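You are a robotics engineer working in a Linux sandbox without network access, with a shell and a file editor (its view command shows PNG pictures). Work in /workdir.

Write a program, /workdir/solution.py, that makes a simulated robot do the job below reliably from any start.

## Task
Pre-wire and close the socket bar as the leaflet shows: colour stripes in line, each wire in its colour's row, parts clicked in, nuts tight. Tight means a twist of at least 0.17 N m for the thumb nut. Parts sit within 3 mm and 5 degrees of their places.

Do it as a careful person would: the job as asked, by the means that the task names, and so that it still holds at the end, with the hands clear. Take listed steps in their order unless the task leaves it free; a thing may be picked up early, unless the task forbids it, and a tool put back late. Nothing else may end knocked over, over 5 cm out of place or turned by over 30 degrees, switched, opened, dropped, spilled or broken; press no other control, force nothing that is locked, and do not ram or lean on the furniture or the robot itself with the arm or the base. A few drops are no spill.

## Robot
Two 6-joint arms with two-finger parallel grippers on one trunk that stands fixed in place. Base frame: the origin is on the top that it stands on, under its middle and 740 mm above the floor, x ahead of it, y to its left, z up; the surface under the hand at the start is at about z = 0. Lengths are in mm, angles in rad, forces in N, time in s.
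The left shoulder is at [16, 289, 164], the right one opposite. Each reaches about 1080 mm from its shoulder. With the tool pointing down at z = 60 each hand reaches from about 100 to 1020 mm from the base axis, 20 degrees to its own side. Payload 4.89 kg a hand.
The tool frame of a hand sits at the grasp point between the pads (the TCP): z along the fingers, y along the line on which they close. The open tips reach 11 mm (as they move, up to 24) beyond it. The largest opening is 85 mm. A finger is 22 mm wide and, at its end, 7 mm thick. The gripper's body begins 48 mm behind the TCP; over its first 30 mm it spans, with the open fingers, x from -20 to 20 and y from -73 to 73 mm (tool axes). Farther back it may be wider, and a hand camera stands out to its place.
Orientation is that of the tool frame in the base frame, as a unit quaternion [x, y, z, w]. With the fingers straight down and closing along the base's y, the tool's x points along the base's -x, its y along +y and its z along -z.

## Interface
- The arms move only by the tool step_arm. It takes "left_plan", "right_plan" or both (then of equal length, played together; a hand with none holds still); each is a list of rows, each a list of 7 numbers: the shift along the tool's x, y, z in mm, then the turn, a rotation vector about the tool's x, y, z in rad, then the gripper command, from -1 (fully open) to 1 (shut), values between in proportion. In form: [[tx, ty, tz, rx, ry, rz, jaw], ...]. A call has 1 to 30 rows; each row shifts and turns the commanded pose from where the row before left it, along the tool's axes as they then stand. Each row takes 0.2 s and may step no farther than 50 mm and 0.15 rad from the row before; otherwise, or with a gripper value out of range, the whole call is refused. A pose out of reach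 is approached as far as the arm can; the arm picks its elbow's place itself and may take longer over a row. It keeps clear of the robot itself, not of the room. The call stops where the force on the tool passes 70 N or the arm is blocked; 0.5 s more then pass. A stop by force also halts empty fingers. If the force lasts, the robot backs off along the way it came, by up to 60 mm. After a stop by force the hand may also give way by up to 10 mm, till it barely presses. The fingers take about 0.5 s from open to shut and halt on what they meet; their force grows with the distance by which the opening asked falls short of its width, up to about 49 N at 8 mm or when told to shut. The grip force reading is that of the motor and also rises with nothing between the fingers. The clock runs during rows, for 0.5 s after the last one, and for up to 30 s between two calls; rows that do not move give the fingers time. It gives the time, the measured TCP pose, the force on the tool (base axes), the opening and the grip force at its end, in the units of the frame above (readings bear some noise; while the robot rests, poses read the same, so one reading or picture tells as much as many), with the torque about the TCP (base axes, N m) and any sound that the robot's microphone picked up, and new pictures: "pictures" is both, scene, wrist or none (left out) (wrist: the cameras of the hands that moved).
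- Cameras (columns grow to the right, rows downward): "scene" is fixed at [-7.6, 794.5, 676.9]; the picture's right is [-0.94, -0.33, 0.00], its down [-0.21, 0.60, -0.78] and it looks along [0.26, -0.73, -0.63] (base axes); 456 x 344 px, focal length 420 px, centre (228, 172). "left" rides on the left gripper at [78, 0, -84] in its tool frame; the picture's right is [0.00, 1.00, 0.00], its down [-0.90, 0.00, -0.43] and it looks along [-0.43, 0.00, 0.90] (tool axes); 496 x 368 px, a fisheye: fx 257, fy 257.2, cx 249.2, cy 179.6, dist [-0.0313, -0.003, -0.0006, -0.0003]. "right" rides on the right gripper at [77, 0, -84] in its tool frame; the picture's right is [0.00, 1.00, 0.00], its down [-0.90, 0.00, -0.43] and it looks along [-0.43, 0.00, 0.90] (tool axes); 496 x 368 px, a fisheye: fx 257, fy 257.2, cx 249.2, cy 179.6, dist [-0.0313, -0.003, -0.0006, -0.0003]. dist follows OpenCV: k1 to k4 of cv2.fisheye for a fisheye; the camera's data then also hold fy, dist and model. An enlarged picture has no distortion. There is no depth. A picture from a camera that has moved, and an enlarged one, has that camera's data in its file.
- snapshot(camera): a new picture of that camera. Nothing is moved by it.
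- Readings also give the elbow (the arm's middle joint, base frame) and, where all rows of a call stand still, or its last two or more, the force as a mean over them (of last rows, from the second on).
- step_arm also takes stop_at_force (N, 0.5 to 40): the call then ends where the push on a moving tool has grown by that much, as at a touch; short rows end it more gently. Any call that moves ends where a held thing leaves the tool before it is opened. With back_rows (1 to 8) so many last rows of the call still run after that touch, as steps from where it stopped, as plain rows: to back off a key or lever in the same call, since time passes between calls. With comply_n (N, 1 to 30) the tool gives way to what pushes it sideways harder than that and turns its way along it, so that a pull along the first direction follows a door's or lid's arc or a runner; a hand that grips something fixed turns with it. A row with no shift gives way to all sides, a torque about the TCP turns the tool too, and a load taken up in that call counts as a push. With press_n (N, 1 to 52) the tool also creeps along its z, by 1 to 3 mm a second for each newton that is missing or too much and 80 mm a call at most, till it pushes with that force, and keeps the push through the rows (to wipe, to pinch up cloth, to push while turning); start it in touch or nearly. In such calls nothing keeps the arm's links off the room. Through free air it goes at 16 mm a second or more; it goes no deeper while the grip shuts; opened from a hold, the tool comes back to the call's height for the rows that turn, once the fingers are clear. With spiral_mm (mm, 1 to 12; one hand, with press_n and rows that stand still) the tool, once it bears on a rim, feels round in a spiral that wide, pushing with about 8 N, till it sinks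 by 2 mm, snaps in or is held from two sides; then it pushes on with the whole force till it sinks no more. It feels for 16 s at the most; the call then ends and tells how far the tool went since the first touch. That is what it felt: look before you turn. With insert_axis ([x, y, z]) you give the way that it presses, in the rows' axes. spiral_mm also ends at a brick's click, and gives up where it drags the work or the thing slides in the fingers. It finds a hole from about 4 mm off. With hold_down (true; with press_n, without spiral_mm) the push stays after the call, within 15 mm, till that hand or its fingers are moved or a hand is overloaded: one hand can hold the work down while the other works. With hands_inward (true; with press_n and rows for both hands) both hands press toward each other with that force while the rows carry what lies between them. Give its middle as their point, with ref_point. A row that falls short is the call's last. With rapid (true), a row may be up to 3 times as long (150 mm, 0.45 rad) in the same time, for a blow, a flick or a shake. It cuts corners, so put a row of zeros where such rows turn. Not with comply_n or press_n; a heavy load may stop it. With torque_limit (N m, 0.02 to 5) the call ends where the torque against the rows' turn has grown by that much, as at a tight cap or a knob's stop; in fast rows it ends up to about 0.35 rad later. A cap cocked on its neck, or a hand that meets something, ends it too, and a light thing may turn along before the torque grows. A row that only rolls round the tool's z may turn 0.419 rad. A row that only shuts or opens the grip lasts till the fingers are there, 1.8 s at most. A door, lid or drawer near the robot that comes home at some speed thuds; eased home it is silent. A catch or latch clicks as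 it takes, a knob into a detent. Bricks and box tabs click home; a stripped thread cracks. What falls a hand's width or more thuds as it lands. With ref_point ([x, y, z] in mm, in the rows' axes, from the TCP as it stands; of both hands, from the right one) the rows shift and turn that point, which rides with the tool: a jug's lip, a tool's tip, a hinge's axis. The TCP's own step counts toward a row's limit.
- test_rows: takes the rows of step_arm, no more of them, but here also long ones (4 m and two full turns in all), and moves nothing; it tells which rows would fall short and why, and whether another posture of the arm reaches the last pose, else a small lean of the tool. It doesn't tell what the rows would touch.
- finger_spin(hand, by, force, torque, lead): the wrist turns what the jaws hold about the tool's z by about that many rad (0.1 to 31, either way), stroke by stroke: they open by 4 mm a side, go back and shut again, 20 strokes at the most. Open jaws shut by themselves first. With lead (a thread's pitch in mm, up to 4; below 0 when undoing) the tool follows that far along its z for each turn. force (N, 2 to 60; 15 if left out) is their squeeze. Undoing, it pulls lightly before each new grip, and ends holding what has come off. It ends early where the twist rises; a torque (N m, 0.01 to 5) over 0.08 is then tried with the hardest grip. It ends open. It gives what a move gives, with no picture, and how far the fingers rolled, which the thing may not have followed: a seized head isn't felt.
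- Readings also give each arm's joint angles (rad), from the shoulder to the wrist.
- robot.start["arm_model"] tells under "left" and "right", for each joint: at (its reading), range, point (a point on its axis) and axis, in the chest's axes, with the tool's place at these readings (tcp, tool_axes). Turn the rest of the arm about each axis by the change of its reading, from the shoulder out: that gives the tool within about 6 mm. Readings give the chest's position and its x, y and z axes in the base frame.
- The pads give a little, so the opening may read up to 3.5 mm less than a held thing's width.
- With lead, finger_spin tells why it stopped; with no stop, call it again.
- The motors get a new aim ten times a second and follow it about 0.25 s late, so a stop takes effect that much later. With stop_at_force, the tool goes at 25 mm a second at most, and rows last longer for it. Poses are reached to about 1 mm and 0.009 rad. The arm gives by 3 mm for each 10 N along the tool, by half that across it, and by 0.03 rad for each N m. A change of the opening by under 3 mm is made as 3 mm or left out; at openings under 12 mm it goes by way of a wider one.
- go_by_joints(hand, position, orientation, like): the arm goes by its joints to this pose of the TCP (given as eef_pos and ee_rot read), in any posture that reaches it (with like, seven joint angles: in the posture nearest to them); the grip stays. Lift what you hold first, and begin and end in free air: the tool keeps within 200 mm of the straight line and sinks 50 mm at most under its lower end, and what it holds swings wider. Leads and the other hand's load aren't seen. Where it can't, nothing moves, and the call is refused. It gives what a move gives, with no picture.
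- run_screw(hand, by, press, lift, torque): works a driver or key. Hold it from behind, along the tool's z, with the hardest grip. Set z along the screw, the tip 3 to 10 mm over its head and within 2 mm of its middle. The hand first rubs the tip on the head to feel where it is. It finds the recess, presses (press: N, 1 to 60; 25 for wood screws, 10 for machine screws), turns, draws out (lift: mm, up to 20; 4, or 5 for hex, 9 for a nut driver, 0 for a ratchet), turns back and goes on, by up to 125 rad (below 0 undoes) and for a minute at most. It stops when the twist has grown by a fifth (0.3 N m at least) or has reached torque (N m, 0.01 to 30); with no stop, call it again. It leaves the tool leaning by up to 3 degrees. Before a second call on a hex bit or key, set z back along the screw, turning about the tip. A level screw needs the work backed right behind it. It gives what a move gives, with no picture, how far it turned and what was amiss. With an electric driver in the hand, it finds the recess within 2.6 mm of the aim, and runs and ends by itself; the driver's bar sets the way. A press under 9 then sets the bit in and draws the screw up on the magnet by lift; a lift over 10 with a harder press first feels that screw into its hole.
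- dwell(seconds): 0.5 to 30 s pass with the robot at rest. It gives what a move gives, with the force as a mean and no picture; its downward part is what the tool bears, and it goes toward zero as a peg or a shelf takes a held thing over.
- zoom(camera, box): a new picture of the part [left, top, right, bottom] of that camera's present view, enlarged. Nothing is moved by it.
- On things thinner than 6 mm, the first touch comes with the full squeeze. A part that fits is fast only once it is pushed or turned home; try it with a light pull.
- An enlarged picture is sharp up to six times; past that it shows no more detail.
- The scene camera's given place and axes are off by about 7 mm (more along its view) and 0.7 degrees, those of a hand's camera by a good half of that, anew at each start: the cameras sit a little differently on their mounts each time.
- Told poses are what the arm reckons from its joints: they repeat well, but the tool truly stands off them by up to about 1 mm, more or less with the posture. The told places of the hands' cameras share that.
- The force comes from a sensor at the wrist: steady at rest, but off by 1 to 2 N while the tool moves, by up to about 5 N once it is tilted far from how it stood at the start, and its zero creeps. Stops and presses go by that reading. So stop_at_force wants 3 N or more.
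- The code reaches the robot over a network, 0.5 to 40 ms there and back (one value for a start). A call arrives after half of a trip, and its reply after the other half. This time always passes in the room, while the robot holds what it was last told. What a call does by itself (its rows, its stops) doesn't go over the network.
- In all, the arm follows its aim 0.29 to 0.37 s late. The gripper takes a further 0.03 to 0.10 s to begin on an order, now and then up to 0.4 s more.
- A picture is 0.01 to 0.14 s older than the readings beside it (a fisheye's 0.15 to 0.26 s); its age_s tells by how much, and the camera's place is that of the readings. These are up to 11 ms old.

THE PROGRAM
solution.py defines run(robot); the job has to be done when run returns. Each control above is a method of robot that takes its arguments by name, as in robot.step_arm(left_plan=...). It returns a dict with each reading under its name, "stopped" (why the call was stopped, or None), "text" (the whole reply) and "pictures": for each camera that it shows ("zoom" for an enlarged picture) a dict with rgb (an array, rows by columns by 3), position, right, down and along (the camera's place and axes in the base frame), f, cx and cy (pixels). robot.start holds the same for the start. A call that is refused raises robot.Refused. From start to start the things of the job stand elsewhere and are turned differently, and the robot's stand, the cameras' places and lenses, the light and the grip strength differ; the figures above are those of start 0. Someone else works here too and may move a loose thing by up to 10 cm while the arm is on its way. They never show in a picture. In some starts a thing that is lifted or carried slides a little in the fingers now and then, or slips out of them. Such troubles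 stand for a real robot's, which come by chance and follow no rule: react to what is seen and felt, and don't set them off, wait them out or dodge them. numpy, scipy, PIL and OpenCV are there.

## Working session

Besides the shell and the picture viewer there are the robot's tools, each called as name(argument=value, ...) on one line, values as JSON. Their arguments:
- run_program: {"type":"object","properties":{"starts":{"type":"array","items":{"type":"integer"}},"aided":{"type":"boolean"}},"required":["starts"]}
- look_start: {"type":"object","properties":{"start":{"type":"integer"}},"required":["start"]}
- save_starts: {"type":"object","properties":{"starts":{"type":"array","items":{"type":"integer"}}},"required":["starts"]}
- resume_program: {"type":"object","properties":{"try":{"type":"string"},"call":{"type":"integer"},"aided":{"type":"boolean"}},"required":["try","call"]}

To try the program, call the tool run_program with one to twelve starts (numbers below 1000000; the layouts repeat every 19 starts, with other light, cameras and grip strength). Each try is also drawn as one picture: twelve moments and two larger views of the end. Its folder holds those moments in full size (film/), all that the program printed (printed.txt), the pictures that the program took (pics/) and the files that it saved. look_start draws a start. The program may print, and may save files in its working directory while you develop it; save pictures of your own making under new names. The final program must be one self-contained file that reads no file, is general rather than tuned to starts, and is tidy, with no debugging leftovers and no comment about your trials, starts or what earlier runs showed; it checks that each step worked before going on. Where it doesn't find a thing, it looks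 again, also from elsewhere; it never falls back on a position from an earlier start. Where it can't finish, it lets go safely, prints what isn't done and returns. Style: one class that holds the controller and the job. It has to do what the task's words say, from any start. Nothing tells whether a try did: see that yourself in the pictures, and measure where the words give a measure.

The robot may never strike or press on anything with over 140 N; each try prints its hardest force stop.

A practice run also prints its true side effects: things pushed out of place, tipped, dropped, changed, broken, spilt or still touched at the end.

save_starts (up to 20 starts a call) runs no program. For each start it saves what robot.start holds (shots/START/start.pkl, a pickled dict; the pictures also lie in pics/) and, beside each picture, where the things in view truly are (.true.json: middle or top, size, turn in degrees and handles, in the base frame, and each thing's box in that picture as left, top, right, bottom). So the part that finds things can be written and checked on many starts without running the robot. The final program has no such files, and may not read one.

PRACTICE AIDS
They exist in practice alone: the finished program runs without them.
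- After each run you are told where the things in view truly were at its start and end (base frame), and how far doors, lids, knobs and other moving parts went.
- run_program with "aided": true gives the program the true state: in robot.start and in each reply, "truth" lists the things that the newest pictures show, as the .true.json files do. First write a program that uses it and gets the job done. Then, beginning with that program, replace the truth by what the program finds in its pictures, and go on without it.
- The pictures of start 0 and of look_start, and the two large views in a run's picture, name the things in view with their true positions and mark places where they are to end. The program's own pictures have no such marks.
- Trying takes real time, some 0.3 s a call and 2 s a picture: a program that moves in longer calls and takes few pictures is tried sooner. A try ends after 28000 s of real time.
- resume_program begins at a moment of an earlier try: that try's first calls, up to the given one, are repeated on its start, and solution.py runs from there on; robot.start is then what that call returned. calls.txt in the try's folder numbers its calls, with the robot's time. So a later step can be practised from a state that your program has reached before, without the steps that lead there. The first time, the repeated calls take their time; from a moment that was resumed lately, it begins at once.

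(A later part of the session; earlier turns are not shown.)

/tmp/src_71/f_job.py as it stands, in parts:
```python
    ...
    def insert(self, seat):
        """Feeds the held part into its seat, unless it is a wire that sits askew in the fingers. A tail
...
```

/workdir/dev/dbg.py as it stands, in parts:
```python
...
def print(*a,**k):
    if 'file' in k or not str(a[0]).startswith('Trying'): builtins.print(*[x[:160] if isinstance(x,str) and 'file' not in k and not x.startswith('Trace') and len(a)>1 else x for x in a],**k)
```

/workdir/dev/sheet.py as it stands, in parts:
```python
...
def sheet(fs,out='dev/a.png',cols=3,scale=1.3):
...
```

run_program(starts=[400,401,402,403,404,405,406,407,408,409,410,411])

```text
start 400: the program ran to its end; ended at 1293 s after 626 calls; force stops 0; side effects: none; picture: runs/072_start400/film.png
truly, at the start (base frame, mm): back cover middle [440.0, -110.0, 28.0], turned -89.0 degrees; switch module middle [230.0, 13.0, 21.0], turned -180.0 degrees; socket module middle [248.0, 172.0, 21.0], turned -72.0 degrees; socket module middle [141.0, 270.0, 13.0], turned -42.0 degrees; socket module middle [346.0, 49.0, 21.0], turned -171.0 degrees; green link wire middle [280.0, -332.0, 24.0], turned -90.0 degrees; green link wire middle [280.0, -386.0, 24.0], turned -90.0 degrees; green link wire middle [280.0, -440.0, 24.0], turned -90.0 degrees; blue link wire middle [325.0, -332.0, 24.0], turned -90.0 degrees; blue link wire middle [325.0, -386.0, 24.0], turned -90.0 degrees; blue link wire middle [325.0, -440.0, 24.0], turned -90.0 degrees; red link wire middle [235.0, -332.0, 24.0], turned -90.0 degrees; red link wire middle [235.0, -386.0, 24.0], turned -90.0 degrees; red link wire middle [235.0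, -440.0, 24.0], turned -90.0 degrees; red tail wire middle [233.0, -480.0, 45.0], turned -90.0 degrees; green tail wire middle [278.0, -480.0, 45.0], turned -90.0 degrees
truly, at the end (base frame, mm): back cover middle [301.0, -130.0, 41.0], turned -90.0 degrees; switch module middle [300.0, -58.0, 22.0], turned -90.0 degrees; socket module middle [300.0, -154.0, 22.0], turned -90.0 degrees; socket module middle [300.0, -106.0, 22.0], turned -90.0 degrees; socket module middle [301.0, -202.0, 22.0], turned -90.0 degrees; green link wire middle [300.0, -178.0, 41.0], turned -89.0 degrees; green link wire middle [300.0, -130.0, 41.0], turned -90.0 degrees; green link wire middle [300.0, -82.0, 41.0], turned -90.0 degrees; blue link wire middle [315.0, -178.0, 41.0], turned -90.0 degrees; blue link wire middle [315.0, -130.0, 41.0], turned -89.0 degrees; blue link wire middle [315.0, -82.0, 41.0], turned -90.0 degrees; red link wire middle [285.0, -178.0, 41.0], turned -90.0 degrees; red link wire middle [285.0, -130.0, 41.0], turned -90.0 degrees; red link wire middle [285.0, -82.0, 41.0], turned -90.0 degrees; red tail wire middle [285.0, -46.0, 63.0], turned 45.0 degrees; green tail wire middle [300.0, -46.0, 63.0], turned -44.0 degrees
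Trying again: the thumb nut is not where it was.
The socket bar is assembled.

start 401: the program ran to its end; ended at 1637 s after 803 calls; force stops 0; side effects: none; picture: runs/072_start401/film.png
truly, at the start (base frame, mm): back cover middle [390.0, 40.0, 28.0], turned -89.0 degrees; switch module middle [257.0, 221.0, 21.0], turned 0.0 degrees; socket module middle [179.0, 34.0, 21.0], turned -161.0 degrees; socket module middle [184.0, 409.0, 19.0], turned 13.0 degrees; socket module middle [270.0, 342.0, 21.0], turned 55.0 degrees; green link wire middle [231.0, -182.0, 24.0], turned -90.0 degrees; green link wire middle [231.0, -236.0, 24.0], turned -90.0 degrees; green link wire middle [231.0, -290.0, 24.0], turned -90.0 degrees; blue link wire middle [276.0, -182.0, 24.0], turned -90.0 degrees; blue link wire middle [276.0, -236.0, 24.0], turned -90.0 degrees; blue link wire middle [276.0, -290.0, 24.0], turned -90.0 degrees; red link wire middle [186.0, -182.0, 24.0], turned -90.0 degrees; red link wire middle [186.0, -236.0, 24.0], turned -90.0 degrees; red link wire middle [186.0, -290.0, 24.0], turned -90.0 degrees; red tail wire middle [183.0, -330.0, 45.0], turned -90.0 degrees; green tail wire middle [228.0, -331.0, 45.0], turned -90.0 degrees
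truly, at the end (base frame, mm): back cover middle [251.0, 18.0, 41.0], turned -90.0 degrees; switch module middle [250.0, 91.0, 22.0], turned -90.0 degrees; socket module middle [251.0, -53.0, 22.0], turned -90.0 degrees; socket module middle [251.0, 43.0, 22.0], turned -90.0 degrees; socket module middle [251.0, -5.0, 22.0], turned -90.0 degrees; green link wire middle [251.0, -29.0, 41.0], turned -90.0 degrees; green link wire middle [251.0, 19.0, 41.0], turned -90.0 degrees; green link wire middle [251.0, 67.0, 41.0], turned -90.0 degrees; blue link wire middle [266.0, -29.0, 41.0], turned -90.0 degrees; blue link wire middle [266.0, 19.0, 41.0], turned -89.0 degrees; blue link wire middle [266.0, 67.0, 41.0], turned -90.0 degrees; red link wire middle [236.0, -29.0, 41.0], turned -90.0 degrees; red link wire middle [236.0, 19.0, 41.0], turned -89.0 degrees; red link wire middle [236.0, 67.0, 41.0], turned -90.0 degrees; red tail wire middle [235.0, 103.0, 63.0], turned 45.0 degrees; green tail wire middle [250.0, 103.0, 63.0], turned -45.0 degrees
Trying again: the green link has turned in the fingers.
Trying again: the back cover slipped out of the fingers.
Trying again: the thumb nut is not where it was.
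Trying again: the thumb nut slipped out of the fingers.
The socket bar is assembled.

start 402: the program ran to its end; ended at 1293 s after 619 calls; force stops 0; side effects: none; picture: runs/072_start402/film.png
truly, at the start (base frame, mm): back cover middle [390.0, 40.0, 28.0], turned -89.0 degrees; switch module middle [186.0, 212.0, 21.0], turned -144.0 degrees; socket module middle [158.0, 9.0, 21.0], turned 21.0 degrees; socket module middle [298.0, 387.0, 21.0], turned 61.0 degrees; socket module middle [222.0, 414.0, 18.0], turned 168.0 degrees; green link wire middle [230.0, -182.0, 24.0], turned -90.0 degrees; green link wire middle [230.0, -236.0, 24.0], turned -90.0 degrees; green link wire middle [230.0, -290.0, 24.0], turned -90.0 degrees; blue link wire middle [275.0, -182.0, 24.0], turned -90.0 degrees; blue link wire middle [275.0, -236.0, 24.0], turned -90.0 degrees; blue link wire middle [275.0, -290.0, 24.0], turned -90.0 degrees; red link wire middle [185.0, -182.0, 24.0], turned -90.0 degrees; red link wire middle [185.0, -236.0, 24.0], turned -90.0 degrees; red link wire middle [185.0, -290.0, 24.0], turned -90.0 degrees; red tail wire middle [183.0, -330.0, 45.0], turned -90.0 degrees; green tail wire middle [228.0, -330.0, 45.0], turned -90.0 degrees
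truly, at the end (base frame, mm): back cover middle [251.0, 21.0, 41.0], turned -90.0 degrees; switch module middle [250.0, 92.0, 22.0], turned -90.0 degrees; socket module middle [250.0, -52.0, 22.0], turned -90.0 degrees; socket module middle [250.0, -4.0, 22.0], turned -90.0 degrees; socket module middle [250.0, 44.0, 22.0], turned -90.0 degrees; green link wire middle [250.0, -28.0, 41.0], turned -90.0 degrees; green link wire middle [250.0, 20.0, 41.0], turned -90.0 degrees; green link wire middle [250.0, 68.0, 41.0], turned -90.0 degrees; blue link wire middle [265.0, -28.0, 41.0], turned -90.0 degrees; blue link wire middle [265.0, 20.0, 41.0], turned -90.0 degrees; blue link wire middle [265.0, 68.0, 41.0], turned -90.0 degrees; red link wire middle [235.0, -28.0, 41.0], turned -90.0 degrees; red link wire middle [235.0, 20.0, 41.0], turned -90.0 degrees; red link wire middle [235.0, 68.0, 41.0], turned -90.0 degrees; red tail wire middle [235.0, 104.0, 63.0], turned 46.0 degrees; green tail wire middle [250.0, 104.0, 63.0], turned -89.0 degrees
The socket bar is assembled.

start 403: the program ran to its end; ended at 1236 s after 588 calls; force stops 0; side effects: none; picture: runs/072_start403/film.png
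truly, at the start (base frame, mm): back cover middle [440.0, 90.0, 28.0], turned -89.0 degrees; switch module middle [201.0, 374.0, 21.0], turned -86.0 degrees; socket module middle [261.0, 284.0, 21.0], turned -143.0 degrees; socket module middle [308.0, 434.0, 21.0], turned -45.0 degrees; socket module middle [336.0, 261.0, 21.0], turned 167.0 degrees; green link wire middle [280.0, -132.0, 24.0], turned -90.0 degrees; green link wire middle [280.0, -186.0, 24.0], turned -90.0 degrees; green link wire middle [280.0, -240.0, 24.0], turned -90.0 degrees; blue link wire middle [325.0, -132.0, 24.0], turned -90.0 degrees; blue link wire middle [325.0, -186.0, 24.0], turned -90.0 degrees; blue link wire middle [325.0, -240.0, 24.0], turned -90.0 degrees; red link wire middle [235.0, -132.0, 24.0], turned -90.0 degrees; red link wire middle [235.0, -186.0, 24.0], turned -90.0 degrees; red link wire middle [235.0, -240.0, 24.0], turned -90.0 degrees; red tail wire middle [233.0, -280.0, 45.0], turned -90.0 degrees; green tail wire middle [278.0, -280.0, 45.0], turned -90.0 degrees
truly, at the end (base frame, mm): back cover middle [300.0, 71.0, 41.0], turned -90.0 degrees; switch module middle [300.0, 143.0, 22.0], turned -90.0 degrees; socket module middle [300.0, 47.0, 22.0], turned -89.0 degrees; socket module middle [300.0, 95.0, 22.0], turned -89.0 degrees; socket module middle [301.0, -1.0, 22.0], turned -89.0 degrees; green link wire middle [300.0, 23.0, 41.0], turned -90.0 degrees; green link wire middle [300.0, 71.0, 41.0], turned -90.0 degrees; green link wire middle [300.0, 119.0, 41.0], turned -89.0 degrees; blue link wire middle [315.0, 23.0, 41.0], turned -89.0 degrees; blue link wire middle [315.0, 71.0, 41.0], turned -90.0 degrees; blue link wire middle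 [315.0, 119.0, 41.0], turned -90.0 degrees; red link wire middle [285.0, 23.0, 41.0], turned -90.0 degrees; red link wire middle [285.0, 71.0, 41.0], turned -90.0 degrees; red link wire middle [285.0, 119.0, 41.0], turned -90.0 degrees; red tail wire middle [285.0, 155.0, 63.0], turned -47.0 degrees; green tail wire middle [300.0, 155.0, 63.0], turned -45.0 degrees
The socket bar is assembled.

start 404: the program ran to its end; ended at 1318 s after 642 calls; force stops 0; side effects: none; picture: runs/072_start404/film.png
truly, at the start (base frame, mm): back cover middle [390.0, 140.0, 28.0], turned -89.0 degrees; switch module middle [200.0, 440.0, 21.0], turned -88.0 degrees; socket module middle [211.0, 340.0, 21.0], turned -57.0 degrees; socket module middle [221.0, 516.0, 18.0], turned 60.0 degrees; socket module middle [304.0, 456.0, 21.0], turned 62.0 degrees; green link wire middle [230.0, -82.0, 24.0], turned -90.0 degrees; green link wire middle [230.0, -136.0, 24.0], turned -90.0 degrees; green link wire middle [230.0, -190.0, 24.0], turned -90.0 degrees; blue link wire middle [275.0, -82.0, 24.0], turned -90.0 degrees; blue link wire middle [275.0, -136.0, 24.0], turned -90.0 degrees; blue link wire middle [275.0, -190.0, 24.0], turned -90.0 degrees; red link wire middle [185.0, -82.0, 24.0], turned -90.0 degrees; red link wire middle [185.0, -136.0, 24.0], turned -90.0 degrees; red link wire middle [185.0, -190.0, 24.0], turned -90.0 degrees; red tail wire middle [183.0, -230.0, 45.0], turned -90.0 degrees; green tail wire middle [228.0, -230.0, 45.0], turned -90.0 degrees
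truly, at the end (base frame, mm): back cover middle [251.0, 121.0, 41.0], turned -90.0 degrees; switch module middle [250.0, 193.0, 22.0], turned -90.0 degrees; socket module middle [251.0, 49.0, 22.0], turned -90.0 degrees; socket module middle [250.0, 145.0, 22.0], turned -90.0 degrees; socket module middle [250.0, 97.0, 22.0], turned -90.0 degrees; green link wire middle [250.0, 73.0, 41.0], turned -89.0 degrees; green link wire middle [250.0, 121.0, 41.0], turned -89.0 degrees; green link wire middle [250.0, 169.0, 41.0], turned -90.0 degrees; blue link wire middle [265.0, 73.0, 41.0], turned -90.0 degrees; blue link wire middle [265.0, 121.0, 41.0], turned -90.0 degrees; blue link wire middle [265.0, 169.0, 41.0], turned -90.0 degrees; red link wire middle [235.0, 73.0, 41.0], turned -89.0 degrees; red link wire middle [235.0, 121.0, 41.0], turned -90.0 degrees; red link wire middle [235.0, 169.0, 41.0], turned -90.0 degrees; green tail wire middle [250.0, 205.0, 63.0], turned -45.0 degrees; blue tail wire middle [265.0, 205.0, 63.0], turned -44.0 degrees
The socket bar is assembled.

start 405: the program ran to its end; ended at 1240 s after 595 calls; force stops 0; side effects: none; picture: runs/072_start405/film.png
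truly, at the start (base frame, mm): back cover middle [409.0, -50.0, 28.0], turned -89.0 degrees; switch module middle [241.0, 464.0, 21.0], turned 105.0 degrees; socket module middle [227.0, 216.0, 21.0], turned -4.0 degrees; socket module middle [273.0, 542.0, 13.0], turned -48.0 degrees; socket module middle [335.0, 355.0, 21.0], turned -86.0 degrees; green link wire middle [280.0, -82.0, 24.0], turned -90.0 degrees; green link wire middle [280.0, -136.0, 24.0], turned -90.0 degrees; green link wire middle [280.0, -190.0, 24.0], turned -90.0 degrees; blue link wire middle [325.0, -82.0, 24.0], turned -90.0 degrees; blue link wire middle [325.0, -136.0, 24.0], turned -90.0 degrees; blue link wire middle [325.0, -190.0, 24.0], turned -90.0 degrees; red link wire middle [235.0, -82.0, 24.0], turned -90.0 degrees; red link wire middle [235.0, -136.0, 24.0], turned -90.0 degrees; red link wire middle [235.0, -190.0, 24.0], turned -90.0 degrees; red tail wire middle [233.0, -230.0, 45.0], turned -90.0 degrees; green tail wire middle [278.0, -230.0, 45.0], turned -90.0 degrees
truly, at the end (base frame, mm): back cover middle [301.0, 120.0, 41.0], turned -90.0 degrees; switch module middle [299.0, 192.0, 22.0], turned -90.0 degrees; socket module middle [300.0, 48.0, 22.0], turned -90.0 degrees; socket module middle [300.0, 144.0, 22.0], turned -90.0 degrees; socket module middle [300.0, 96.0, 22.0], turned -90.0 degrees; green link wire middle [300.0, 72.0, 41.0], turned -90.0 degrees; green link wire middle [300.0, 120.0, 41.0], turned -90.0 degrees; green link wire middle [300.0, 168.0, 41.0], turned -90.0 degrees; blue link wire middle [315.0, 72.0, 41.0], turned -91.0 degrees; blue link wire middle [315.0, 120.0, 41.0], turned -90.0 degrees; blue link wire middle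 [315.0, 168.0, 41.0], turned -90.0 degrees; red link wire middle [285.0, 72.0, 41.0], turned -91.0 degrees; red link wire middle [285.0, 120.0, 41.0], turned -90.0 degrees; red link wire middle [285.0, 168.0, 41.0], turned -90.0 degrees; red tail wire middle [284.0, 204.0, 63.0], turned -44.0 degrees; green tail wire middle [299.0, 204.0, 63.0], turned -46.0 degrees
The socket bar is assembled.

start 406: the program ran to its end; ended at 1271 s after 619 calls; force stops 1, the hardest at 70 N; side effects: none; picture: runs/072_start406/film.png
truly, at the start (base frame, mm): back cover middle [440.0, -10.0, 28.0], turned -89.0 degrees; switch module middle [231.0, 238.0, 21.0], turned -121.0 degrees; socket module middle [234.0, 163.0, 21.0], turned 39.0 degrees; socket module middle [167.0, 372.0, 13.0], turned -167.0 degrees; socket module middle [334.0, 303.0, 21.0], turned 141.0 degrees; green link wire middle [280.0, -232.0, 24.0], turned -90.0 degrees; green link wire middle [280.0, -286.0, 24.0], turned -90.0 degrees; green link wire middle [280.0, -340.0, 24.0], turned -90.0 degrees; blue link wire middle [325.0, -232.0, 24.0], turned -90.0 degrees; blue link wire middle [325.0, -286.0, 24.0], turned -90.0 degrees; blue link wire middle [325.0, -340.0, 24.0], turned -90.0 degrees; red link wire middle [235.0, -232.0, 24.0], turned -90.0 degrees; red link wire middle [235.0, -286.0, 24.0], turned -90.0 degrees; red link wire middle [235.0, -340.0, 24.0], turned -90.0 degrees; red tail wire middle [233.0, -380.0, 45.0], turned -90.0 degrees; green tail wire middle [278.0, -380.0, 45.0], turned -90.0 degrees
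truly, at the end (base frame, mm): back cover middle [300.0, -30.0, 41.0], turned -90.0 degrees; switch module middle [300.0, 42.0, 22.0], turned -89.0 degrees; socket module middle [301.0, -102.0, 22.0], turned -90.0 degrees; socket module middle [300.0, -6.0, 22.0], turned -90.0 degrees; socket module middle [300.0, -54.0, 22.0], turned -90.0 degrees; green link wire middle [301.0, -78.0, 41.0], turned -90.0 degrees; green link wire middle [300.0, -30.0, 41.0], turned -89.0 degrees; green link wire middle [300.0, 18.0, 41.0], turned -89.0 degrees; blue link wire middle [316.0, -78.0, 41.0], turned -90.0 degrees; blue link wire middle [315.0, -30.0, 41.0], turned -90.0 degrees; blue link wire middle [315.0, 18.0, 41.0], turned -89.0 degrees; red link wire middle [286.0, -78.0, 41.0], turned -90.0 degrees; red link wire middle [285.0, -30.0, 41.0], turned -90.0 degrees; red link wire middle [285.0, 18.0, 41.0], turned -90.0 degrees; red tail wire middle [285.0, 54.0, 63.0], turned 46.0 degrees; green tail wire middle [300.0, 54.0, 63.0], turned -90.0 degrees
The socket bar is assembled.

start 407: the program ran to its end; ended at 1254 s after 589 calls; force stops 0; side effects: none; picture: runs/072_start407/film.png
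truly, at the start (base frame, mm): back cover middle [377.0, -3.0, 28.0], turned -88.0 degrees; switch module middle [188.0, 287.0, 21.0], turned -105.0 degrees; socket module middle [169.0, 180.0, 21.0], turned -136.0 degrees; socket module middle [304.0, 363.0, 21.0], turned 90.0 degrees; socket module middle [224.0, 388.0, 21.0], turned 160.0 degrees; green link wire middle [230.0, -182.0, 24.0], turned -90.0 degrees; green link wire middle [230.0, -236.0, 24.0], turned -90.0 degrees; green link wire middle [230.0, -290.0, 24.0], turned -90.0 degrees; blue link wire middle [275.0, -182.0, 24.0], turned -90.0 degrees; blue link wire middle [275.0, -236.0, 24.0], turned -90.0 degrees; blue link wire middle [275.0, -290.0, 24.0], turned -90.0 degrees; red link wire middle [185.0, -182.0, 24.0], turned -90.0 degrees; red link wire middle [185.0, -236.0, 24.0], turned -90.0 degrees; red link wire middle [185.0, -290.0, 24.0], turned -90.0 degrees; red tail wire middle [183.0, -330.0, 45.0], turned -90.0 degrees; green tail wire middle [228.0, -330.0, 45.0], turned -90.0 degrees
truly, at the end (base frame, mm): back cover middle [251.0, 20.0, 41.0], turned -90.0 degrees; switch module middle [250.0, 93.0, 22.0], turned -90.0 degrees; socket module middle [251.0, -51.0, 22.0], turned -90.0 degrees; socket module middle [250.0, -3.0, 22.0], turned -89.0 degrees; socket module middle [250.0, 45.0, 22.0], turned -89.0 degrees; green link wire middle [250.0, -27.0, 41.0], turned -90.0 degrees; green link wire middle [250.0, 21.0, 41.0], turned -89.0 degrees; green link wire middle [250.0, 69.0, 41.0], turned -90.0 degrees; blue link wire middle [265.0, -27.0, 41.0], turned -90.0 degrees; blue link wire middle [265.0, 21.0, 41.0], turned -90.0 degrees; blue link wire middle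 [265.0, 69.0, 41.0], turned -90.0 degrees; red link wire middle [235.0, -28.0, 41.0], turned -90.0 degrees; red link wire middle [235.0, 20.0, 41.0], turned -90.0 degrees; red link wire middle [235.0, 68.0, 41.0], turned -90.0 degrees; red tail wire middle [235.0, 104.0, 63.0], turned 46.0 degrees; green tail wire middle [250.0, 105.0, 63.0], turned -90.0 degrees
The socket bar is assembled.

start 408: the program ran to its end; ended at 1356 s after 659 calls; force stops 0; side effects: none; picture: runs/072_start408/film.png
truly, at the start (base frame, mm): back cover middle [425.0, 113.0, 28.0], turned 86.0 degrees; switch module middle [309.0, 372.0, 21.0], turned 124.0 degrees; socket module middle [217.0, 262.0, 21.0], turned 48.0 degrees; socket module middle [343.0, 461.0, 19.0], turned -99.0 degrees; socket module middle [217.0, 434.0, 21.0], turned 98.0 degrees; green link wire middle [280.0, -132.0, 24.0], turned -90.0 degrees; green link wire middle [280.0, -186.0, 24.0], turned -90.0 degrees; green link wire middle [280.0, -240.0, 24.0], turned -90.0 degrees; blue link wire middle [325.0, -132.0, 24.0], turned -90.0 degrees; blue link wire middle [325.0, -186.0, 24.0], turned -90.0 degrees; blue link wire middle [325.0, -240.0, 24.0], turned -90.0 degrees; red link wire middle [235.0, -132.0, 24.0], turned -90.0 degrees; red link wire middle [235.0, -186.0, 24.0], turned -90.0 degrees; red link wire middle [235.0, -240.0, 24.0], turned -90.0 degrees; red tail wire middle [233.0, -280.0, 45.0], turned -90.0 degrees; green tail wire middle [278.0, -280.0, 45.0], turned -90.0 degrees
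truly, at the end (base frame, mm): back cover middle [301.0, 71.0, 41.0], turned -90.0 degrees; switch module middle [300.0, 143.0, 22.0], turned -90.0 degrees; socket module middle [301.0, -1.0, 22.0], turned -90.0 degrees; socket module middle [300.0, 95.0, 22.0], turned -90.0 degrees; socket module middle [300.0, 47.0, 22.0], turned -90.0 degrees; green link wire middle [301.0, 23.0, 41.0], turned -89.0 degrees; green link wire middle [300.0, 71.0, 41.0], turned -90.0 degrees; green link wire middle [300.0, 119.0, 41.0], turned -90.0 degrees; blue link wire middle [316.0, 23.0, 41.0], turned -90.0 degrees; blue link wire middle [315.0, 71.0, 41.0], turned -90.0 degrees; blue link wire middle [315.0, 119.0, 41.0], turned -90.0 degrees; red link wire middle [286.0, 23.0, 41.0], turned -89.0 degrees; red link wire middle [285.0, 71.0, 41.0], turned -90.0 degrees; red link wire middle [285.0, 119.0, 41.0], turned -90.0 degrees; red tail wire middle [285.0, 155.0, 63.0], turned -43.0 degrees; green tail wire middle [300.0, 155.0, 63.0], turned -44.0 degrees
The socket bar is assembled.

start 409: the program ran to its end; ended at 1313 s after 628 calls; force stops 0; side effects: none; picture: runs/072_start409/film.png
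truly, at the start (base frame, mm): back cover middle [425.0, 206.0, 28.0], turned -91.0 degrees; switch module middle [207.0, 235.0, 21.0], turned -13.0 degrees; socket module middle [210.0, 34.0, 21.0], turned 128.0 degrees; socket module middle [289.0, 459.0, 19.0], turned 88.0 degrees; socket module middle [327.0, 298.0, 21.0], turned -162.0 degrees; green link wire middle [280.0, -132.0, 24.0], turned -90.0 degrees; green link wire middle [280.0, -186.0, 24.0], turned -90.0 degrees; green link wire middle [280.0, -240.0, 24.0], turned -90.0 degrees; blue link wire middle [325.0, -132.0, 24.0], turned -90.0 degrees; blue link wire middle [325.0, -186.0, 24.0], turned -90.0 degrees; blue link wire middle [325.0, -240.0, 24.0], turned -90.0 degrees; red link wire middle [235.0, -132.0, 24.0], turned -90.0 degrees; red link wire middle [235.0, -186.0, 24.0], turned -90.0 degrees; red link wire middle [235.0, -240.0, 24.0], turned -90.0 degrees; red tail wire middle [233.0, -280.0, 45.0], turned -90.0 degrees; green tail wire middle [278.0, -280.0, 45.0], turned -90.0 degrees
truly, at the end (base frame, mm): back cover middle [300.0, 70.0, 41.0], turned -90.0 degrees; switch module middle [300.0, 142.0, 22.0], turned -90.0 degrees; socket module middle [300.0, -2.0, 22.0], turned -90.0 degrees; socket module middle [300.0, 94.0, 22.0], turned -90.0 degrees; socket module middle [300.0, 46.0, 22.0], turned -90.0 degrees; green link wire middle [300.0, 22.0, 41.0], turned -90.0 degrees; green link wire middle [300.0, 70.0, 41.0], turned -90.0 degrees; green link wire middle [300.0, 118.0, 41.0], turned -90.0 degrees; blue link wire middle [315.0, 22.0, 41.0], turned -90.0 degrees; blue link wire middle [315.0, 70.0, 41.0], turned -90.0 degrees; blue link wire middle [315.0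, 118.0, 41.0], turned -90.0 degrees; red link wire middle [285.0, 22.0, 41.0], turned -90.0 degrees; red link wire middle [285.0, 70.0, 41.0], turned -90.0 degrees; red link wire middle [285.0, 118.0, 41.0], turned -90.0 degrees; red tail wire middle [285.0, 154.0, 63.0], turned -44.0 degrees; green tail wire middle [300.0, 154.0, 63.0], turned -90.0 degrees
Trying again: the socket module is not where it was.
The socket bar is assembled.

start 410: the program ran to its end; ended at 1270 s after 592 calls; force stops 0; side effects: none; picture: runs/072_start410/film.png
truly, at the start (base frame, mm): back cover middle [440.0, 140.0, 28.0], turned -89.0 degrees; switch module middle [265.0, 477.0, 21.0], turned -113.0 degrees; socket module middle [219.0, 365.0, 21.0], turned 113.0 degrees; socket module middle [340.0, 469.0, 21.0], turned 85.0 degrees; socket module middle [335.0, 355.0, 21.0], turned -86.0 degrees; green link wire middle [280.0, -82.0, 24.0], turned -90.0 degrees; green link wire middle [280.0, -136.0, 24.0], turned -90.0 degrees; green link wire middle [280.0, -190.0, 24.0], turned -90.0 degrees; blue link wire middle [325.0, -82.0, 24.0], turned -90.0 degrees; blue link wire middle [325.0, -136.0, 24.0], turned -90.0 degrees; blue link wire middle [325.0, -190.0, 24.0], turned -90.0 degrees; red link wire middle [235.0, -82.0, 24.0], turned -90.0 degrees; red link wire middle [235.0, -136.0, 24.0], turned -90.0 degrees; red link wire middle [235.0, -190.0, 24.0], turned -90.0 degrees; red tail wire middle [233.0, -230.0, 45.0], turned -90.0 degrees; green tail wire middle [278.0, -230.0, 45.0], turned -90.0 degrees
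truly, at the end (base frame, mm): back cover middle [300.0, 118.0, 41.0], turned -90.0 degrees; switch module middle [299.0, 191.0, 22.0], turned -90.0 degrees; socket module middle [300.0, 95.0, 22.0], turned -90.0 degrees; socket module middle [300.0, 143.0, 22.0], turned -90.0 degrees; socket module middle [300.0, 47.0, 22.0], turned -90.0 degrees; green link wire middle [300.0, 71.0, 41.0], turned -90.0 degrees; green link wire middle [300.0, 119.0, 41.0], turned -90.0 degrees; green link wire middle [299.0, 167.0, 41.0], turned -89.0 degrees; blue link wire middle [315.0, 71.0, 41.0], turned -89.0 degrees; blue link wire middle [315.0, 119.0, 41.0], turned -90.0 degrees; blue link wire middle [314.0, 167.0, 41.0], turned -90.0 degrees; red link wire middle [285.0, 71.0, 41.0], turned -90.0 degrees; red link wire middle [285.0, 119.0, 41.0], turned -90.0 degrees; red link wire middle [284.0, 167.0, 41.0], turned -90.0 degrees; red tail wire middle [284.0, 203.0, 63.0], turned -90.0 degrees; green tail wire middle [299.0, 203.0, 63.0], turned -45.0 degrees
The socket bar is assembled.

start 411: the program ran to its end; ended at 1240 s after 588 calls; force stops 0; side effects: none; picture: runs/072_start411/film.png
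truly, at the start (base frame, mm): back cover middle [440.0, 40.0, 28.0], turned -89.0 degrees; switch module middle [233.0, 371.0, 21.0], turned -2.0 degrees; socket module middle [224.0, 215.0, 21.0], turned -35.0 degrees; socket module middle [298.0, 453.0, 13.0], turned 121.0 degrees; socket module middle [325.0, 303.0, 21.0], turned -37.0 degrees; green link wire middle [280.0, -182.0, 24.0], turned -90.0 degrees; green link wire middle [280.0, -236.0, 24.0], turned -90.0 degrees; green link wire middle [280.0, -290.0, 24.0], turned -90.0 degrees; blue link wire middle [325.0, -182.0, 24.0], turned -90.0 degrees; blue link wire middle [325.0, -236.0, 24.0], turned -90.0 degrees; blue link wire middle [325.0, -290.0, 24.0], turned -90.0 degrees; red link wire middle [235.0, -182.0, 24.0], turned -90.0 degrees; red link wire middle [235.0, -236.0, 24.0], turned -90.0 degrees; red link wire middle [235.0, -290.0, 24.0], turned -90.0 degrees; red tail wire middle [233.0, -330.0, 45.0], turned -90.0 degrees; green tail wire middle [278.0, -330.0, 45.0], turned -90.0 degrees
truly, at the end (base frame, mm): back cover middle [301.0, 19.0, 41.0], turned -90.0 degrees; switch module middle [300.0, 91.0, 22.0], turned -90.0 degrees; socket module middle [300.0, -53.0, 22.0], turned -90.0 degrees; socket module middle [300.0, 43.0, 22.0], turned -90.0 degrees; socket module middle [300.0, -5.0, 22.0], turned -90.0 degrees; green link wire middle [300.0, -29.0, 41.0], turned -90.0 degrees; green link wire middle [300.0, 19.0, 41.0], turned -90.0 degrees; green link wire middle [300.0, 67.0, 41.0], turned -91.0 degrees; blue link wire middle [315.0, -29.0, 41.0], turned -91.0 degrees; blue link wire middle [315.0, 19.0, 41.0], turned -91.0 degrees; blue link wire middle [315.0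, 67.0, 41.0], turned -91.0 degrees; red link wire middle [285.0, -29.0, 41.0], turned -91.0 degrees; red link wire middle [285.0, 19.0, 41.0], turned -91.0 degrees; red link wire middle [285.0, 67.0, 41.0], turned -91.0 degrees; red tail wire middle [285.0, 103.0, 63.0], turned -46.0 degrees; green tail wire middle [300.0, 103.0, 63.0], turned -91.0 degrees
The socket bar is assembled.
```

```bash
cd /workdir && ls runs/072_start406 runs/072_start406/film | head -60 && grep -n -i "force" runs/072_start406/calls.txt | grep -v stop_at_force | head; sed -n 1,8p runs/072_start406/calls.txt | cut -c1-250
```

```text
runs/072_start406:
calls.txt
film
film.png
pics
printed.txt
solution.py

runs/072_start406/film:
00_0s.png
01_48s.png
02_94s.png
03_137s.png
04_196s.png
05_280s.png
06_394s.png
07_543s.png
08_767s.png
09_900s.png
10_1081s.png
11_1271s.png
1 4.6 s step_arm
2 9.8 s step_arm
3 13.1 s step_arm
4 13.2 s test_rows
5 15.8 s step_arm
6 15.8 s zoom
7 16.8 s test_rows
8 23.0 s step_arm
```

View /workdir/runs/072_start406/film.png

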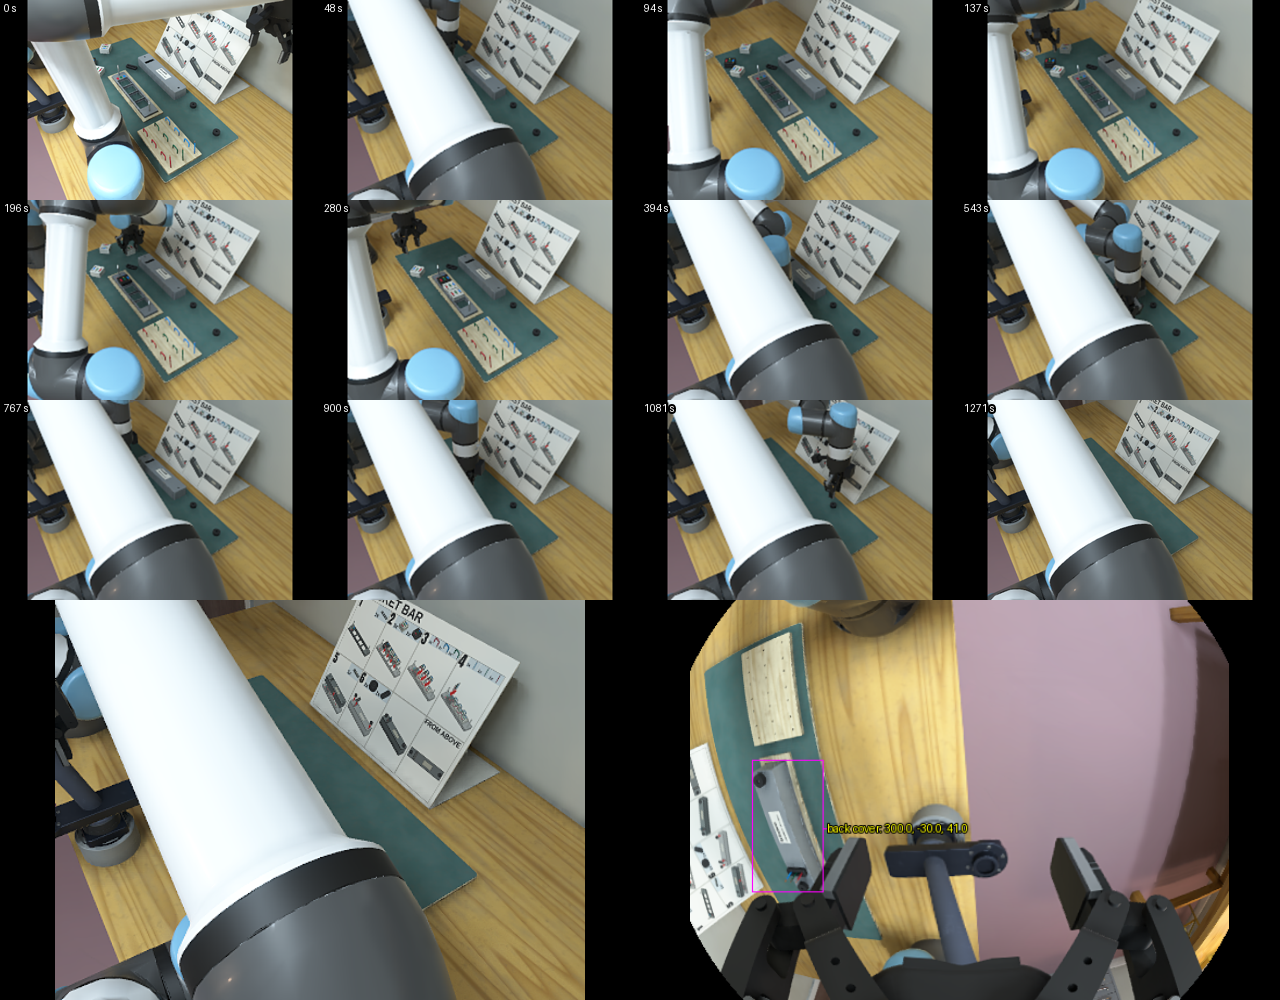

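```bash
cd /workdir && ls runs/072_start406/pics | tail -8; ls runs/072_start406/pics | wc -l; cat dev/sheet.py; for s in 406 407; do echo == $s; awk '{printf "%s:%s:%s ", $1,$2,substr($4,1,4)} NR%10==0{print ""}' runs/072_start$s/calls.txt | tail -13; echo; done
```

```text
656_zoom.json
656_zoom.png
658_zoom.json
658_zoom.png
660_zoom.json
660_zoom.png
674_zoom.json
674_zoom.png
244
import sys,pickle,cv2,numpy as np,os
def load(f):
    if f.endswith('.pkl'):
        d=pickle.load(open(f,'rb')); p=d[0] if isinstance(d,tuple) else d
        return p['rgb'][:,:,::-1].copy()
    return cv2.imread(f)
def sheet(fs,out='dev/a.png',cols=3,scale=1.3):
    ims=[]
    for f in fs:
        im=load(f) if isinstance(f,str) else f
        im=cv2.resize(im,None,fx=scale,fy=scale,interpolation=cv2.INTER_CUBIC)
        if isinstance(f,str): cv2.putText(im,os.path.basename(f)[:-4],(4,16),0,0.55,(255,0,255),2)
        ims.append(im)
    H=max(i.shape[0] for i in ims);W=max(i.shape[1] for i in ims)
    rows=(len(ims)+cols-1)//cols
    o=np.zeros((H*rows,W*cols,3),np.uint8)
    for k,i in enumerate(ims): o[k//cols*H:k//cols*H+i.shape[0],k%cols*W:k%cols*W+i.shape[1]]=i
    cv2.imwrite(out,o)
if __name__=='__main__':
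    sheet(sys.argv[3:],cols=int(sys.argv[1]),scale=float(sys.argv[2]))
== 406
491:765.8:step 492:766.8:step 493:768.2:step 494:768.4:test 495:768.4:test 496:768.8:test 497:771.9:step 498:771.9:zoom 499:772.2:test 500:772.2:test 
501:776.0:step 502:776.1:zoom 503:777.2:step 504:779.2:step 505:780.8:step 506:782.2:step 507:784.8:step 508:784.8:zoom 509:787.5:step 510:787.5:zoom 
511:790.2:step 512:790.2:zoom 513:791.4:step 514:793.0:step 515:794.7:step 516:796.3:step 517:797.9:step 518:799.5:step 519:801.1:step 520:801.9:step 
521:803.5:step 522:805.0:step 523:805.0:zoom 524:806.1:test 525:806.1:test 526:806.7:test 527:810.6:step 528:810.6:zoom 529:811.6:test 530:811.7:test 
531:815.7:step 532:815.7:zoom 533:816.8:step 534:819.0:step 535:820.6:step 536:822.1:step 537:827.1:step 538:827.1:zoom 539:829.8:step 540:829.8:zoom 
541:832.5:step 542:832.5:zoom 543:833.8:step 544:835.6:step 545:837.4:step 546:839.4:step 547:840.2:step 548:841.2:step 549:842.6:step 550:845.5:step 
551:847.3:step 552:850.1:step 553:851.3:step 554:852.1:step 555:853.1:step 556:854.7:step 557:860.4:test 558:860.4:test 559:860.8:test 560:864.8:step 
561:864.9:zoom 562:871.3:test 563:871.3:test 564:875.1:step 565:875.1:zoom 566:876.3:step 567:878.3:step 568:879.3:step 569:880.7:step 570:884.6:step 
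571:884.6:zoom 572:887.3:step 573:887.3:zoom 574:890.0:step 575:890.0:zoom 576:891.4:step 577:894.1:step 578:894.9:step 579:895.9:step 580:897.3:step 
581:899.9:step 582:901.5:step 583:964.6:fing 584:1025.6:fing 585:1058.9:fing 586:1060.5:step 587:1060.5:zoom 588:1066.7:test 589:1066.7:test 590:1067.0:test 
591:1070.9:step 592:1070.9:zoom 593:1076.8:test 594:1076.9:test 595:1080.7:step 596:1080.7:zoom 597:1081.8:step 598:1083.8:step 599:1084.8:step 600:1086.3:step 
601:1091.4:step 602:1091.4:zoom 603:1094.0:step 604:1094.0:zoom 605:1096.7:step 606:1096.7:zoom 607:1098.2:step 608:1100.7:step 609:1101.5:step 610:1102.5:step 
611:1103.9:step 612:1107.8:step 613:1109.4:step 614:1173.1:fing 615:1232.9:fing 616:1264.9:fing 617:1266.5:step 618:1266.5:zoom 619:1270.9:step 
== 407
461:744.1:step 462:745.5:step 463:745.8:test 464:745.8:test 465:746.2:test 466:749.3:step 467:749.3:zoom 468:749.6:test 469:749.6:test 470:753.5:step 
471:753.5:zoom 472:754.7:step 473:756.7:step 474:758.4:step 475:759.8:step 476:762.5:step 477:762.5:zoom 478:765.2:step 479:765.2:zoom 480:767.9:step 
481:767.9:zoom 482:769.2:step 483:770.8:step 484:772.5:step 485:774.1:step 486:775.8:step 487:777.4:step 488:779.0:step 489:779.9:step 490:780.9:step 
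491:782.4:step 492:782.4:zoom 493:783.4:test 494:783.4:test 495:783.7:test 496:790.0:step 497:790.0:zoom 498:790.8:test 499:790.8:test 500:794.7:step 
501:794.7:zoom 502:795.9:step 503:798.1:step 504:799.1:step 505:800.6:step 506:803.3:step 507:803.3:zoom 508:806.1:step 509:806.1:zoom 510:808.8:step 
511:808.8:zoom 512:810.1:step 513:811.9:step 514:813.8:step 515:815.6:step 516:816.5:step 517:817.5:step 518:818.9:step 519:823.0:step 520:824.8:step 
521:827.7:step 522:828.5:step 523:829.6:step 524:831.2:step 525:837.6:test 526:837.6:test 527:837.9:test 528:842.0:step 529:842.0:zoom 530:848.6:test 
531:848.6:test 532:852.6:step 533:852.7:zoom 534:853.9:step 535:855.9:step 536:856.9:step 537:858.4:step 538:862.3:step 539:862.3:zoom 540:865.0:step 
541:865.0:zoom 542:867.7:step 543:867.7:zoom 544:869.1:step 545:871.6:step 546:872.5:step 547:873.5:step 548:875.0:step 549:877.6:step 550:879.2:step 
551:943.0:fing 552:1004.0:fing 553:1037.1:fing 554:1038.8:step 555:1038.8:zoom 556:1045.1:test 557:1045.1:test 558:1045.6:test 559:1048.3:step 560:1048.3:zoom 
561:1054.5:test 562:1054.5:test 563:1058.6:step 564:1058.6:zoom 565:1059.8:step 566:1061.8:step 567:1062.8:step 568:1064.3:step 569:1068.3:step 570:1068.3:zoom 
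571:1071.0:step 572:1071.0:zoom 573:1073.7:step 574:1073.7:zoom 575:1075.2:step 576:1076.9:step 577:1076.9:zoom 578:1081.8:step 579:1082.6:step 580:1083.7:step 
581:1085.1:step 582:1089.0:step 583:1090.6:step 584:1154.3:fing 585:1214.7:fing 586:1248.3:fing 587:1249.9:step 588:1250.0:zoom 589:1253.6:step 
```

```bash
cd /workdir && python3 - <<'EOP'
import glob,sys,cv2
sys.path.insert(0,'dev')
from sheet import sheet
ims=[]
for s in range(400,412):
    fs=sorted(glob.glob(f'runs/072_start{s}/pics/*_zoom.png'),key=lambda f:int(f.split('/')[-1].split('_')[0]))
    for f in (fs[-1],):
        im=cv2.resize(cv2.imread(f),(320,320)); cv2.putText(im,str(s),(4,20),0,0.7,(255,0,255),2); ims.append(im)
    im=cv2.imread(f'runs/072_start{s}/film.png')[600:,690:1230]; ims.append(cv2.resize(im,(432,320))[:,:320] if False else cv2.resize(im,(320,320)))
sheet(ims,cols=6,scale=1)
EOP
cat > solution.py <<'EOP'
def run(robot):
    print(robot.start["stopped"]); print(robot.start["text"][:900])
EOP
```

```text
(no output)
```

View /workdir/dev/a.png

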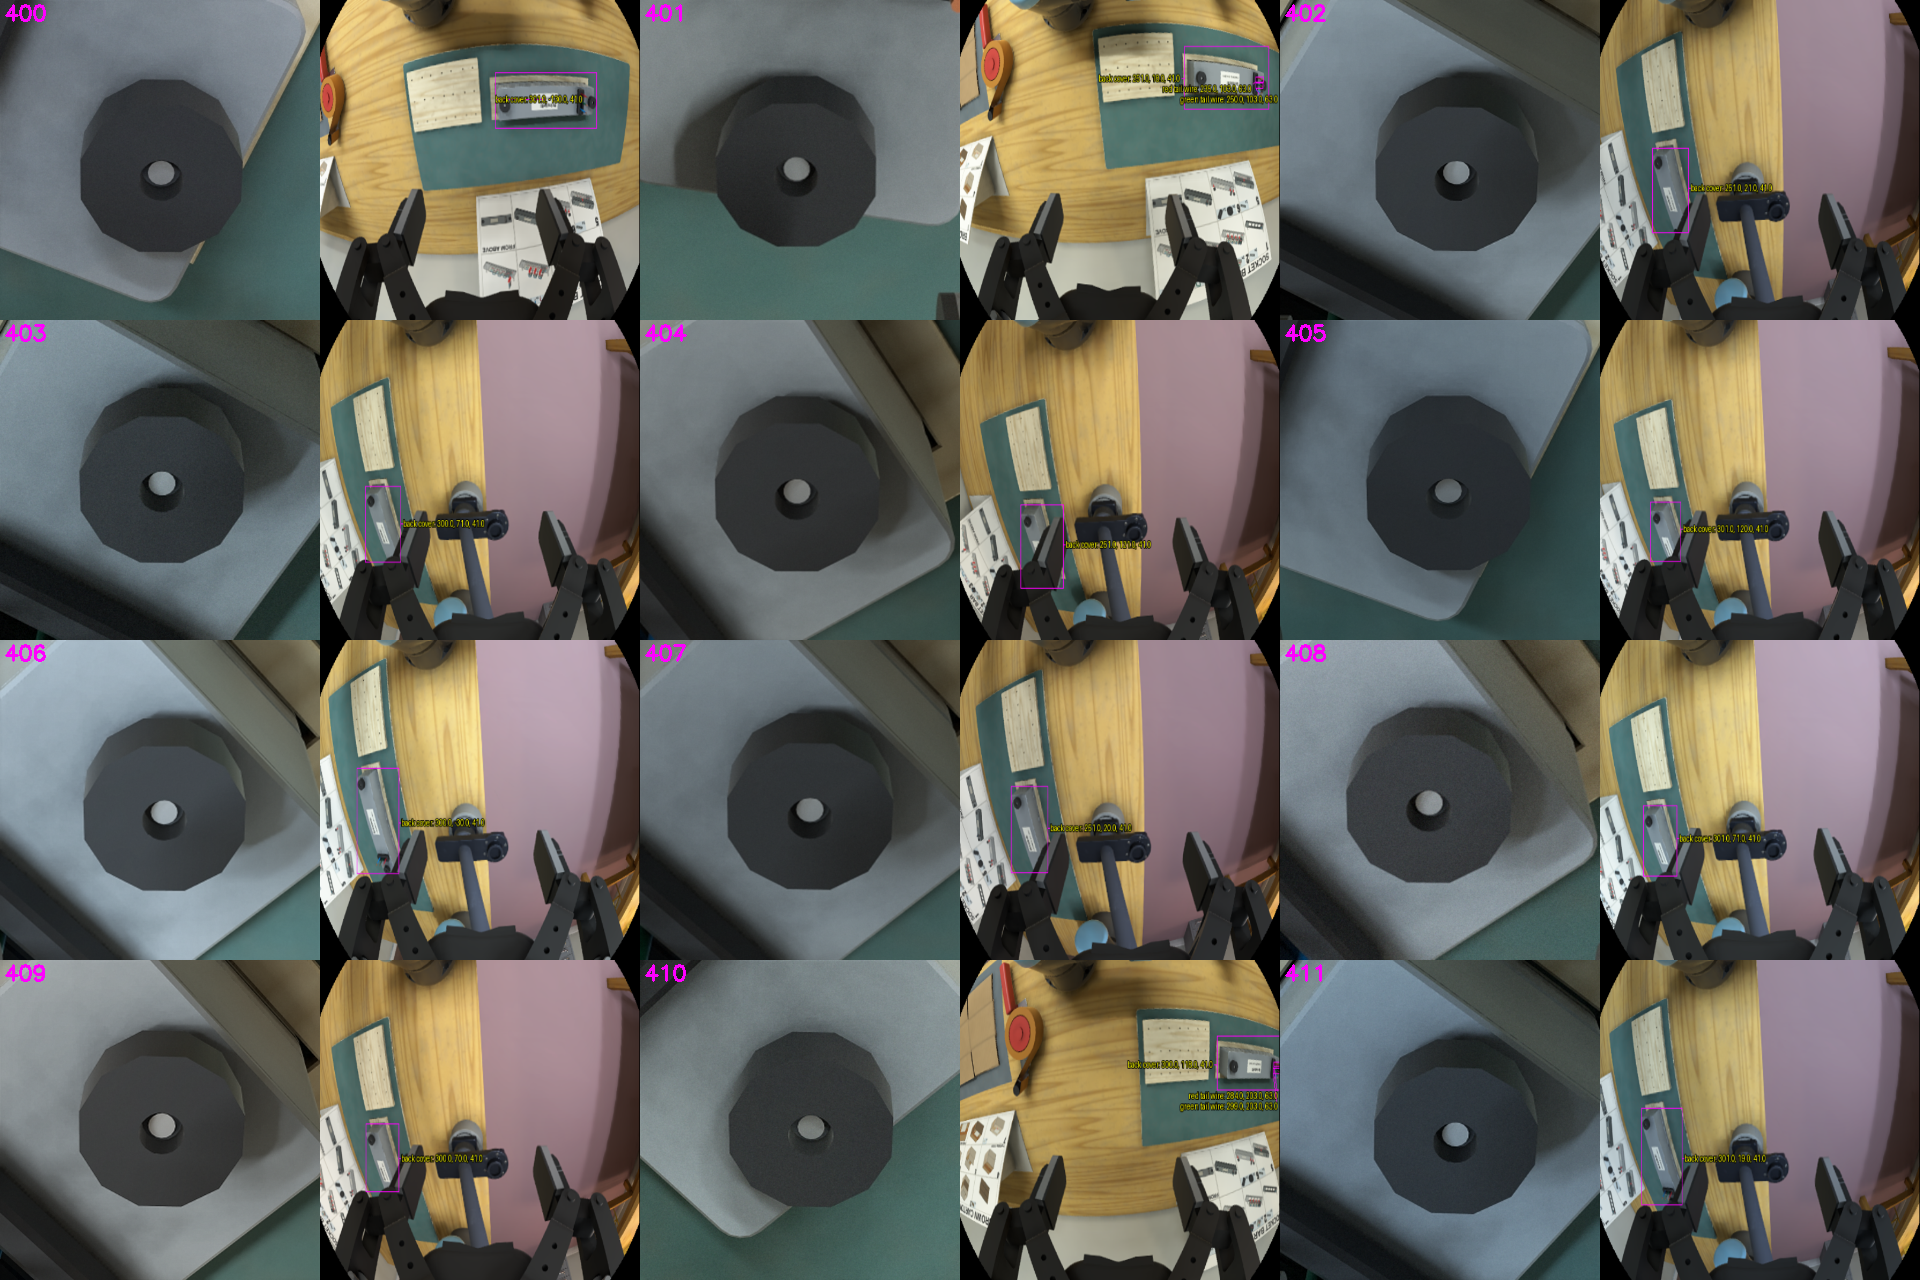

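resume_program(try="072_start406", call=521)

```text
start 406: the program ran to its end; ended at 804 s after 0 calls; force stops 1, the hardest at 70 N; side effects: none; picture: runs/073_start406/film.png
truly, at the start (base frame, mm): back cover middle [440.0, -10.0, 28.0], turned -89.0 degrees; switch module middle [231.0, 238.0, 21.0], turned -121.0 degrees; socket module middle [234.0, 163.0, 21.0], turned 39.0 degrees; socket module middle [167.0, 372.0, 13.0], turned -167.0 degrees; socket module middle [334.0, 303.0, 21.0], turned 141.0 degrees; green link wire middle [280.0, -232.0, 24.0], turned -90.0 degrees; green link wire middle [280.0, -286.0, 24.0], turned -90.0 degrees; green link wire middle [280.0, -340.0, 24.0], turned -90.0 degrees; blue link wire middle [325.0, -232.0, 24.0], turned -90.0 degrees; blue link wire middle [325.0, -286.0, 24.0], turned -90.0 degrees; blue link wire middle [325.0, -340.0, 24.0], turned -90.0 degrees; red link wire middle [235.0, -232.0, 24.0], turned -90.0 degrees; red link wire middle [235.0, -286.0, 24.0], turned -90.0 degrees; red link wire middle [235.0, -340.0, 24.0], turned -90.0 degrees; red tail wire middle [233.0, -380.0, 45.0], turned -90.0 degrees; green tail wire middle [278.0, -380.0, 45.0], turned -90.0 degrees
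truly, at the end (base frame, mm): back cover middle [299.0, -29.0, 41.0], turned -90.0 degrees; switch module middle [300.0, 43.0, 22.0], turned -90.0 degrees; socket module middle [299.0, -101.0, 22.0], turned -90.0 degrees; socket module middle [299.0, -5.0, 22.0], turned -90.0 degrees; socket module middle [299.0, -53.0, 22.0], turned -90.0 degrees; green link wire middle [299.0, -77.0, 41.0], turned -90.0 degrees; green link wire middle [299.0, -29.0, 41.0], turned -90.0 degrees; green link wire middle [300.0, 19.0, 41.0], turned -90.0 degrees; blue link wire middle [314.0, -77.0, 41.0], turned -90.0 degrees; blue link wire middle [314.0, -29.0, 41.0], turned -91.0 degrees; blue link wire middle [315.0, 19.0, 41.0], turned -90.0 degrees; red link wire middle [284.0, -77.0, 41.0], turned -90.0 degrees; red link wire middle [284.0, -29.0, 41.0], turned -90.0 degrees; red link wire middle [285.0, 19.0, 41.0], turned -90.0 degrees; red tail wire middle [285.0, 55.0, 63.0], turned 46.0 degrees; green tail wire middle [300.0, 55.0, 63.0], turned -90.0 degrees
None
time: 803.5
left_eef_pos: [299.4, -6.7, 57.9]
left_ee_rot: [0.708, 0.706, -0.001, 0.0]
left_ft_force: [0.2, -0.4, 1.3]
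left_mean force: [-0.13, -0.4, 1.43]
left_moment: [0.06, 0.03, 0.0]
left_opening: 66.1
left_grip_force: 0.1
left_joint angles: [0.78, 0.223, 0.0, 2.136, 2.361, 1.569, -0.794]
left_elbow: [122.2, 349.0, 578.1]
right_eef_pos: [-58.7, -190.1, 349.3]
right_ee_rot: [-0.679, 0.734, -0.003, 0.0]
right_ft_force: [0.5, -0.1, -0.5]
right_mean force: [0.44, -0.2, -0.38]
right_moment: [0.02, 0.07, 0.02]
right_opening: 85.3
right_grip_force: 0.1
right_joint angles: [1.506, -0.654, 0.0, 1.993, 1.335, 1.574, 0.012]
right_elbow: [35.9, -678.0, 501.1]
left joints allow a turn about the tool's z of: [2.269, -3.84]
chest position: [0.1, 0.1, 164.2]
chest axes: [[1.0, 0.0, 0.0], [0.0, 1.0, 0.0], [0.0, 0.0, 1.0]]
stops so far: 1, the hardest at 70 N
```

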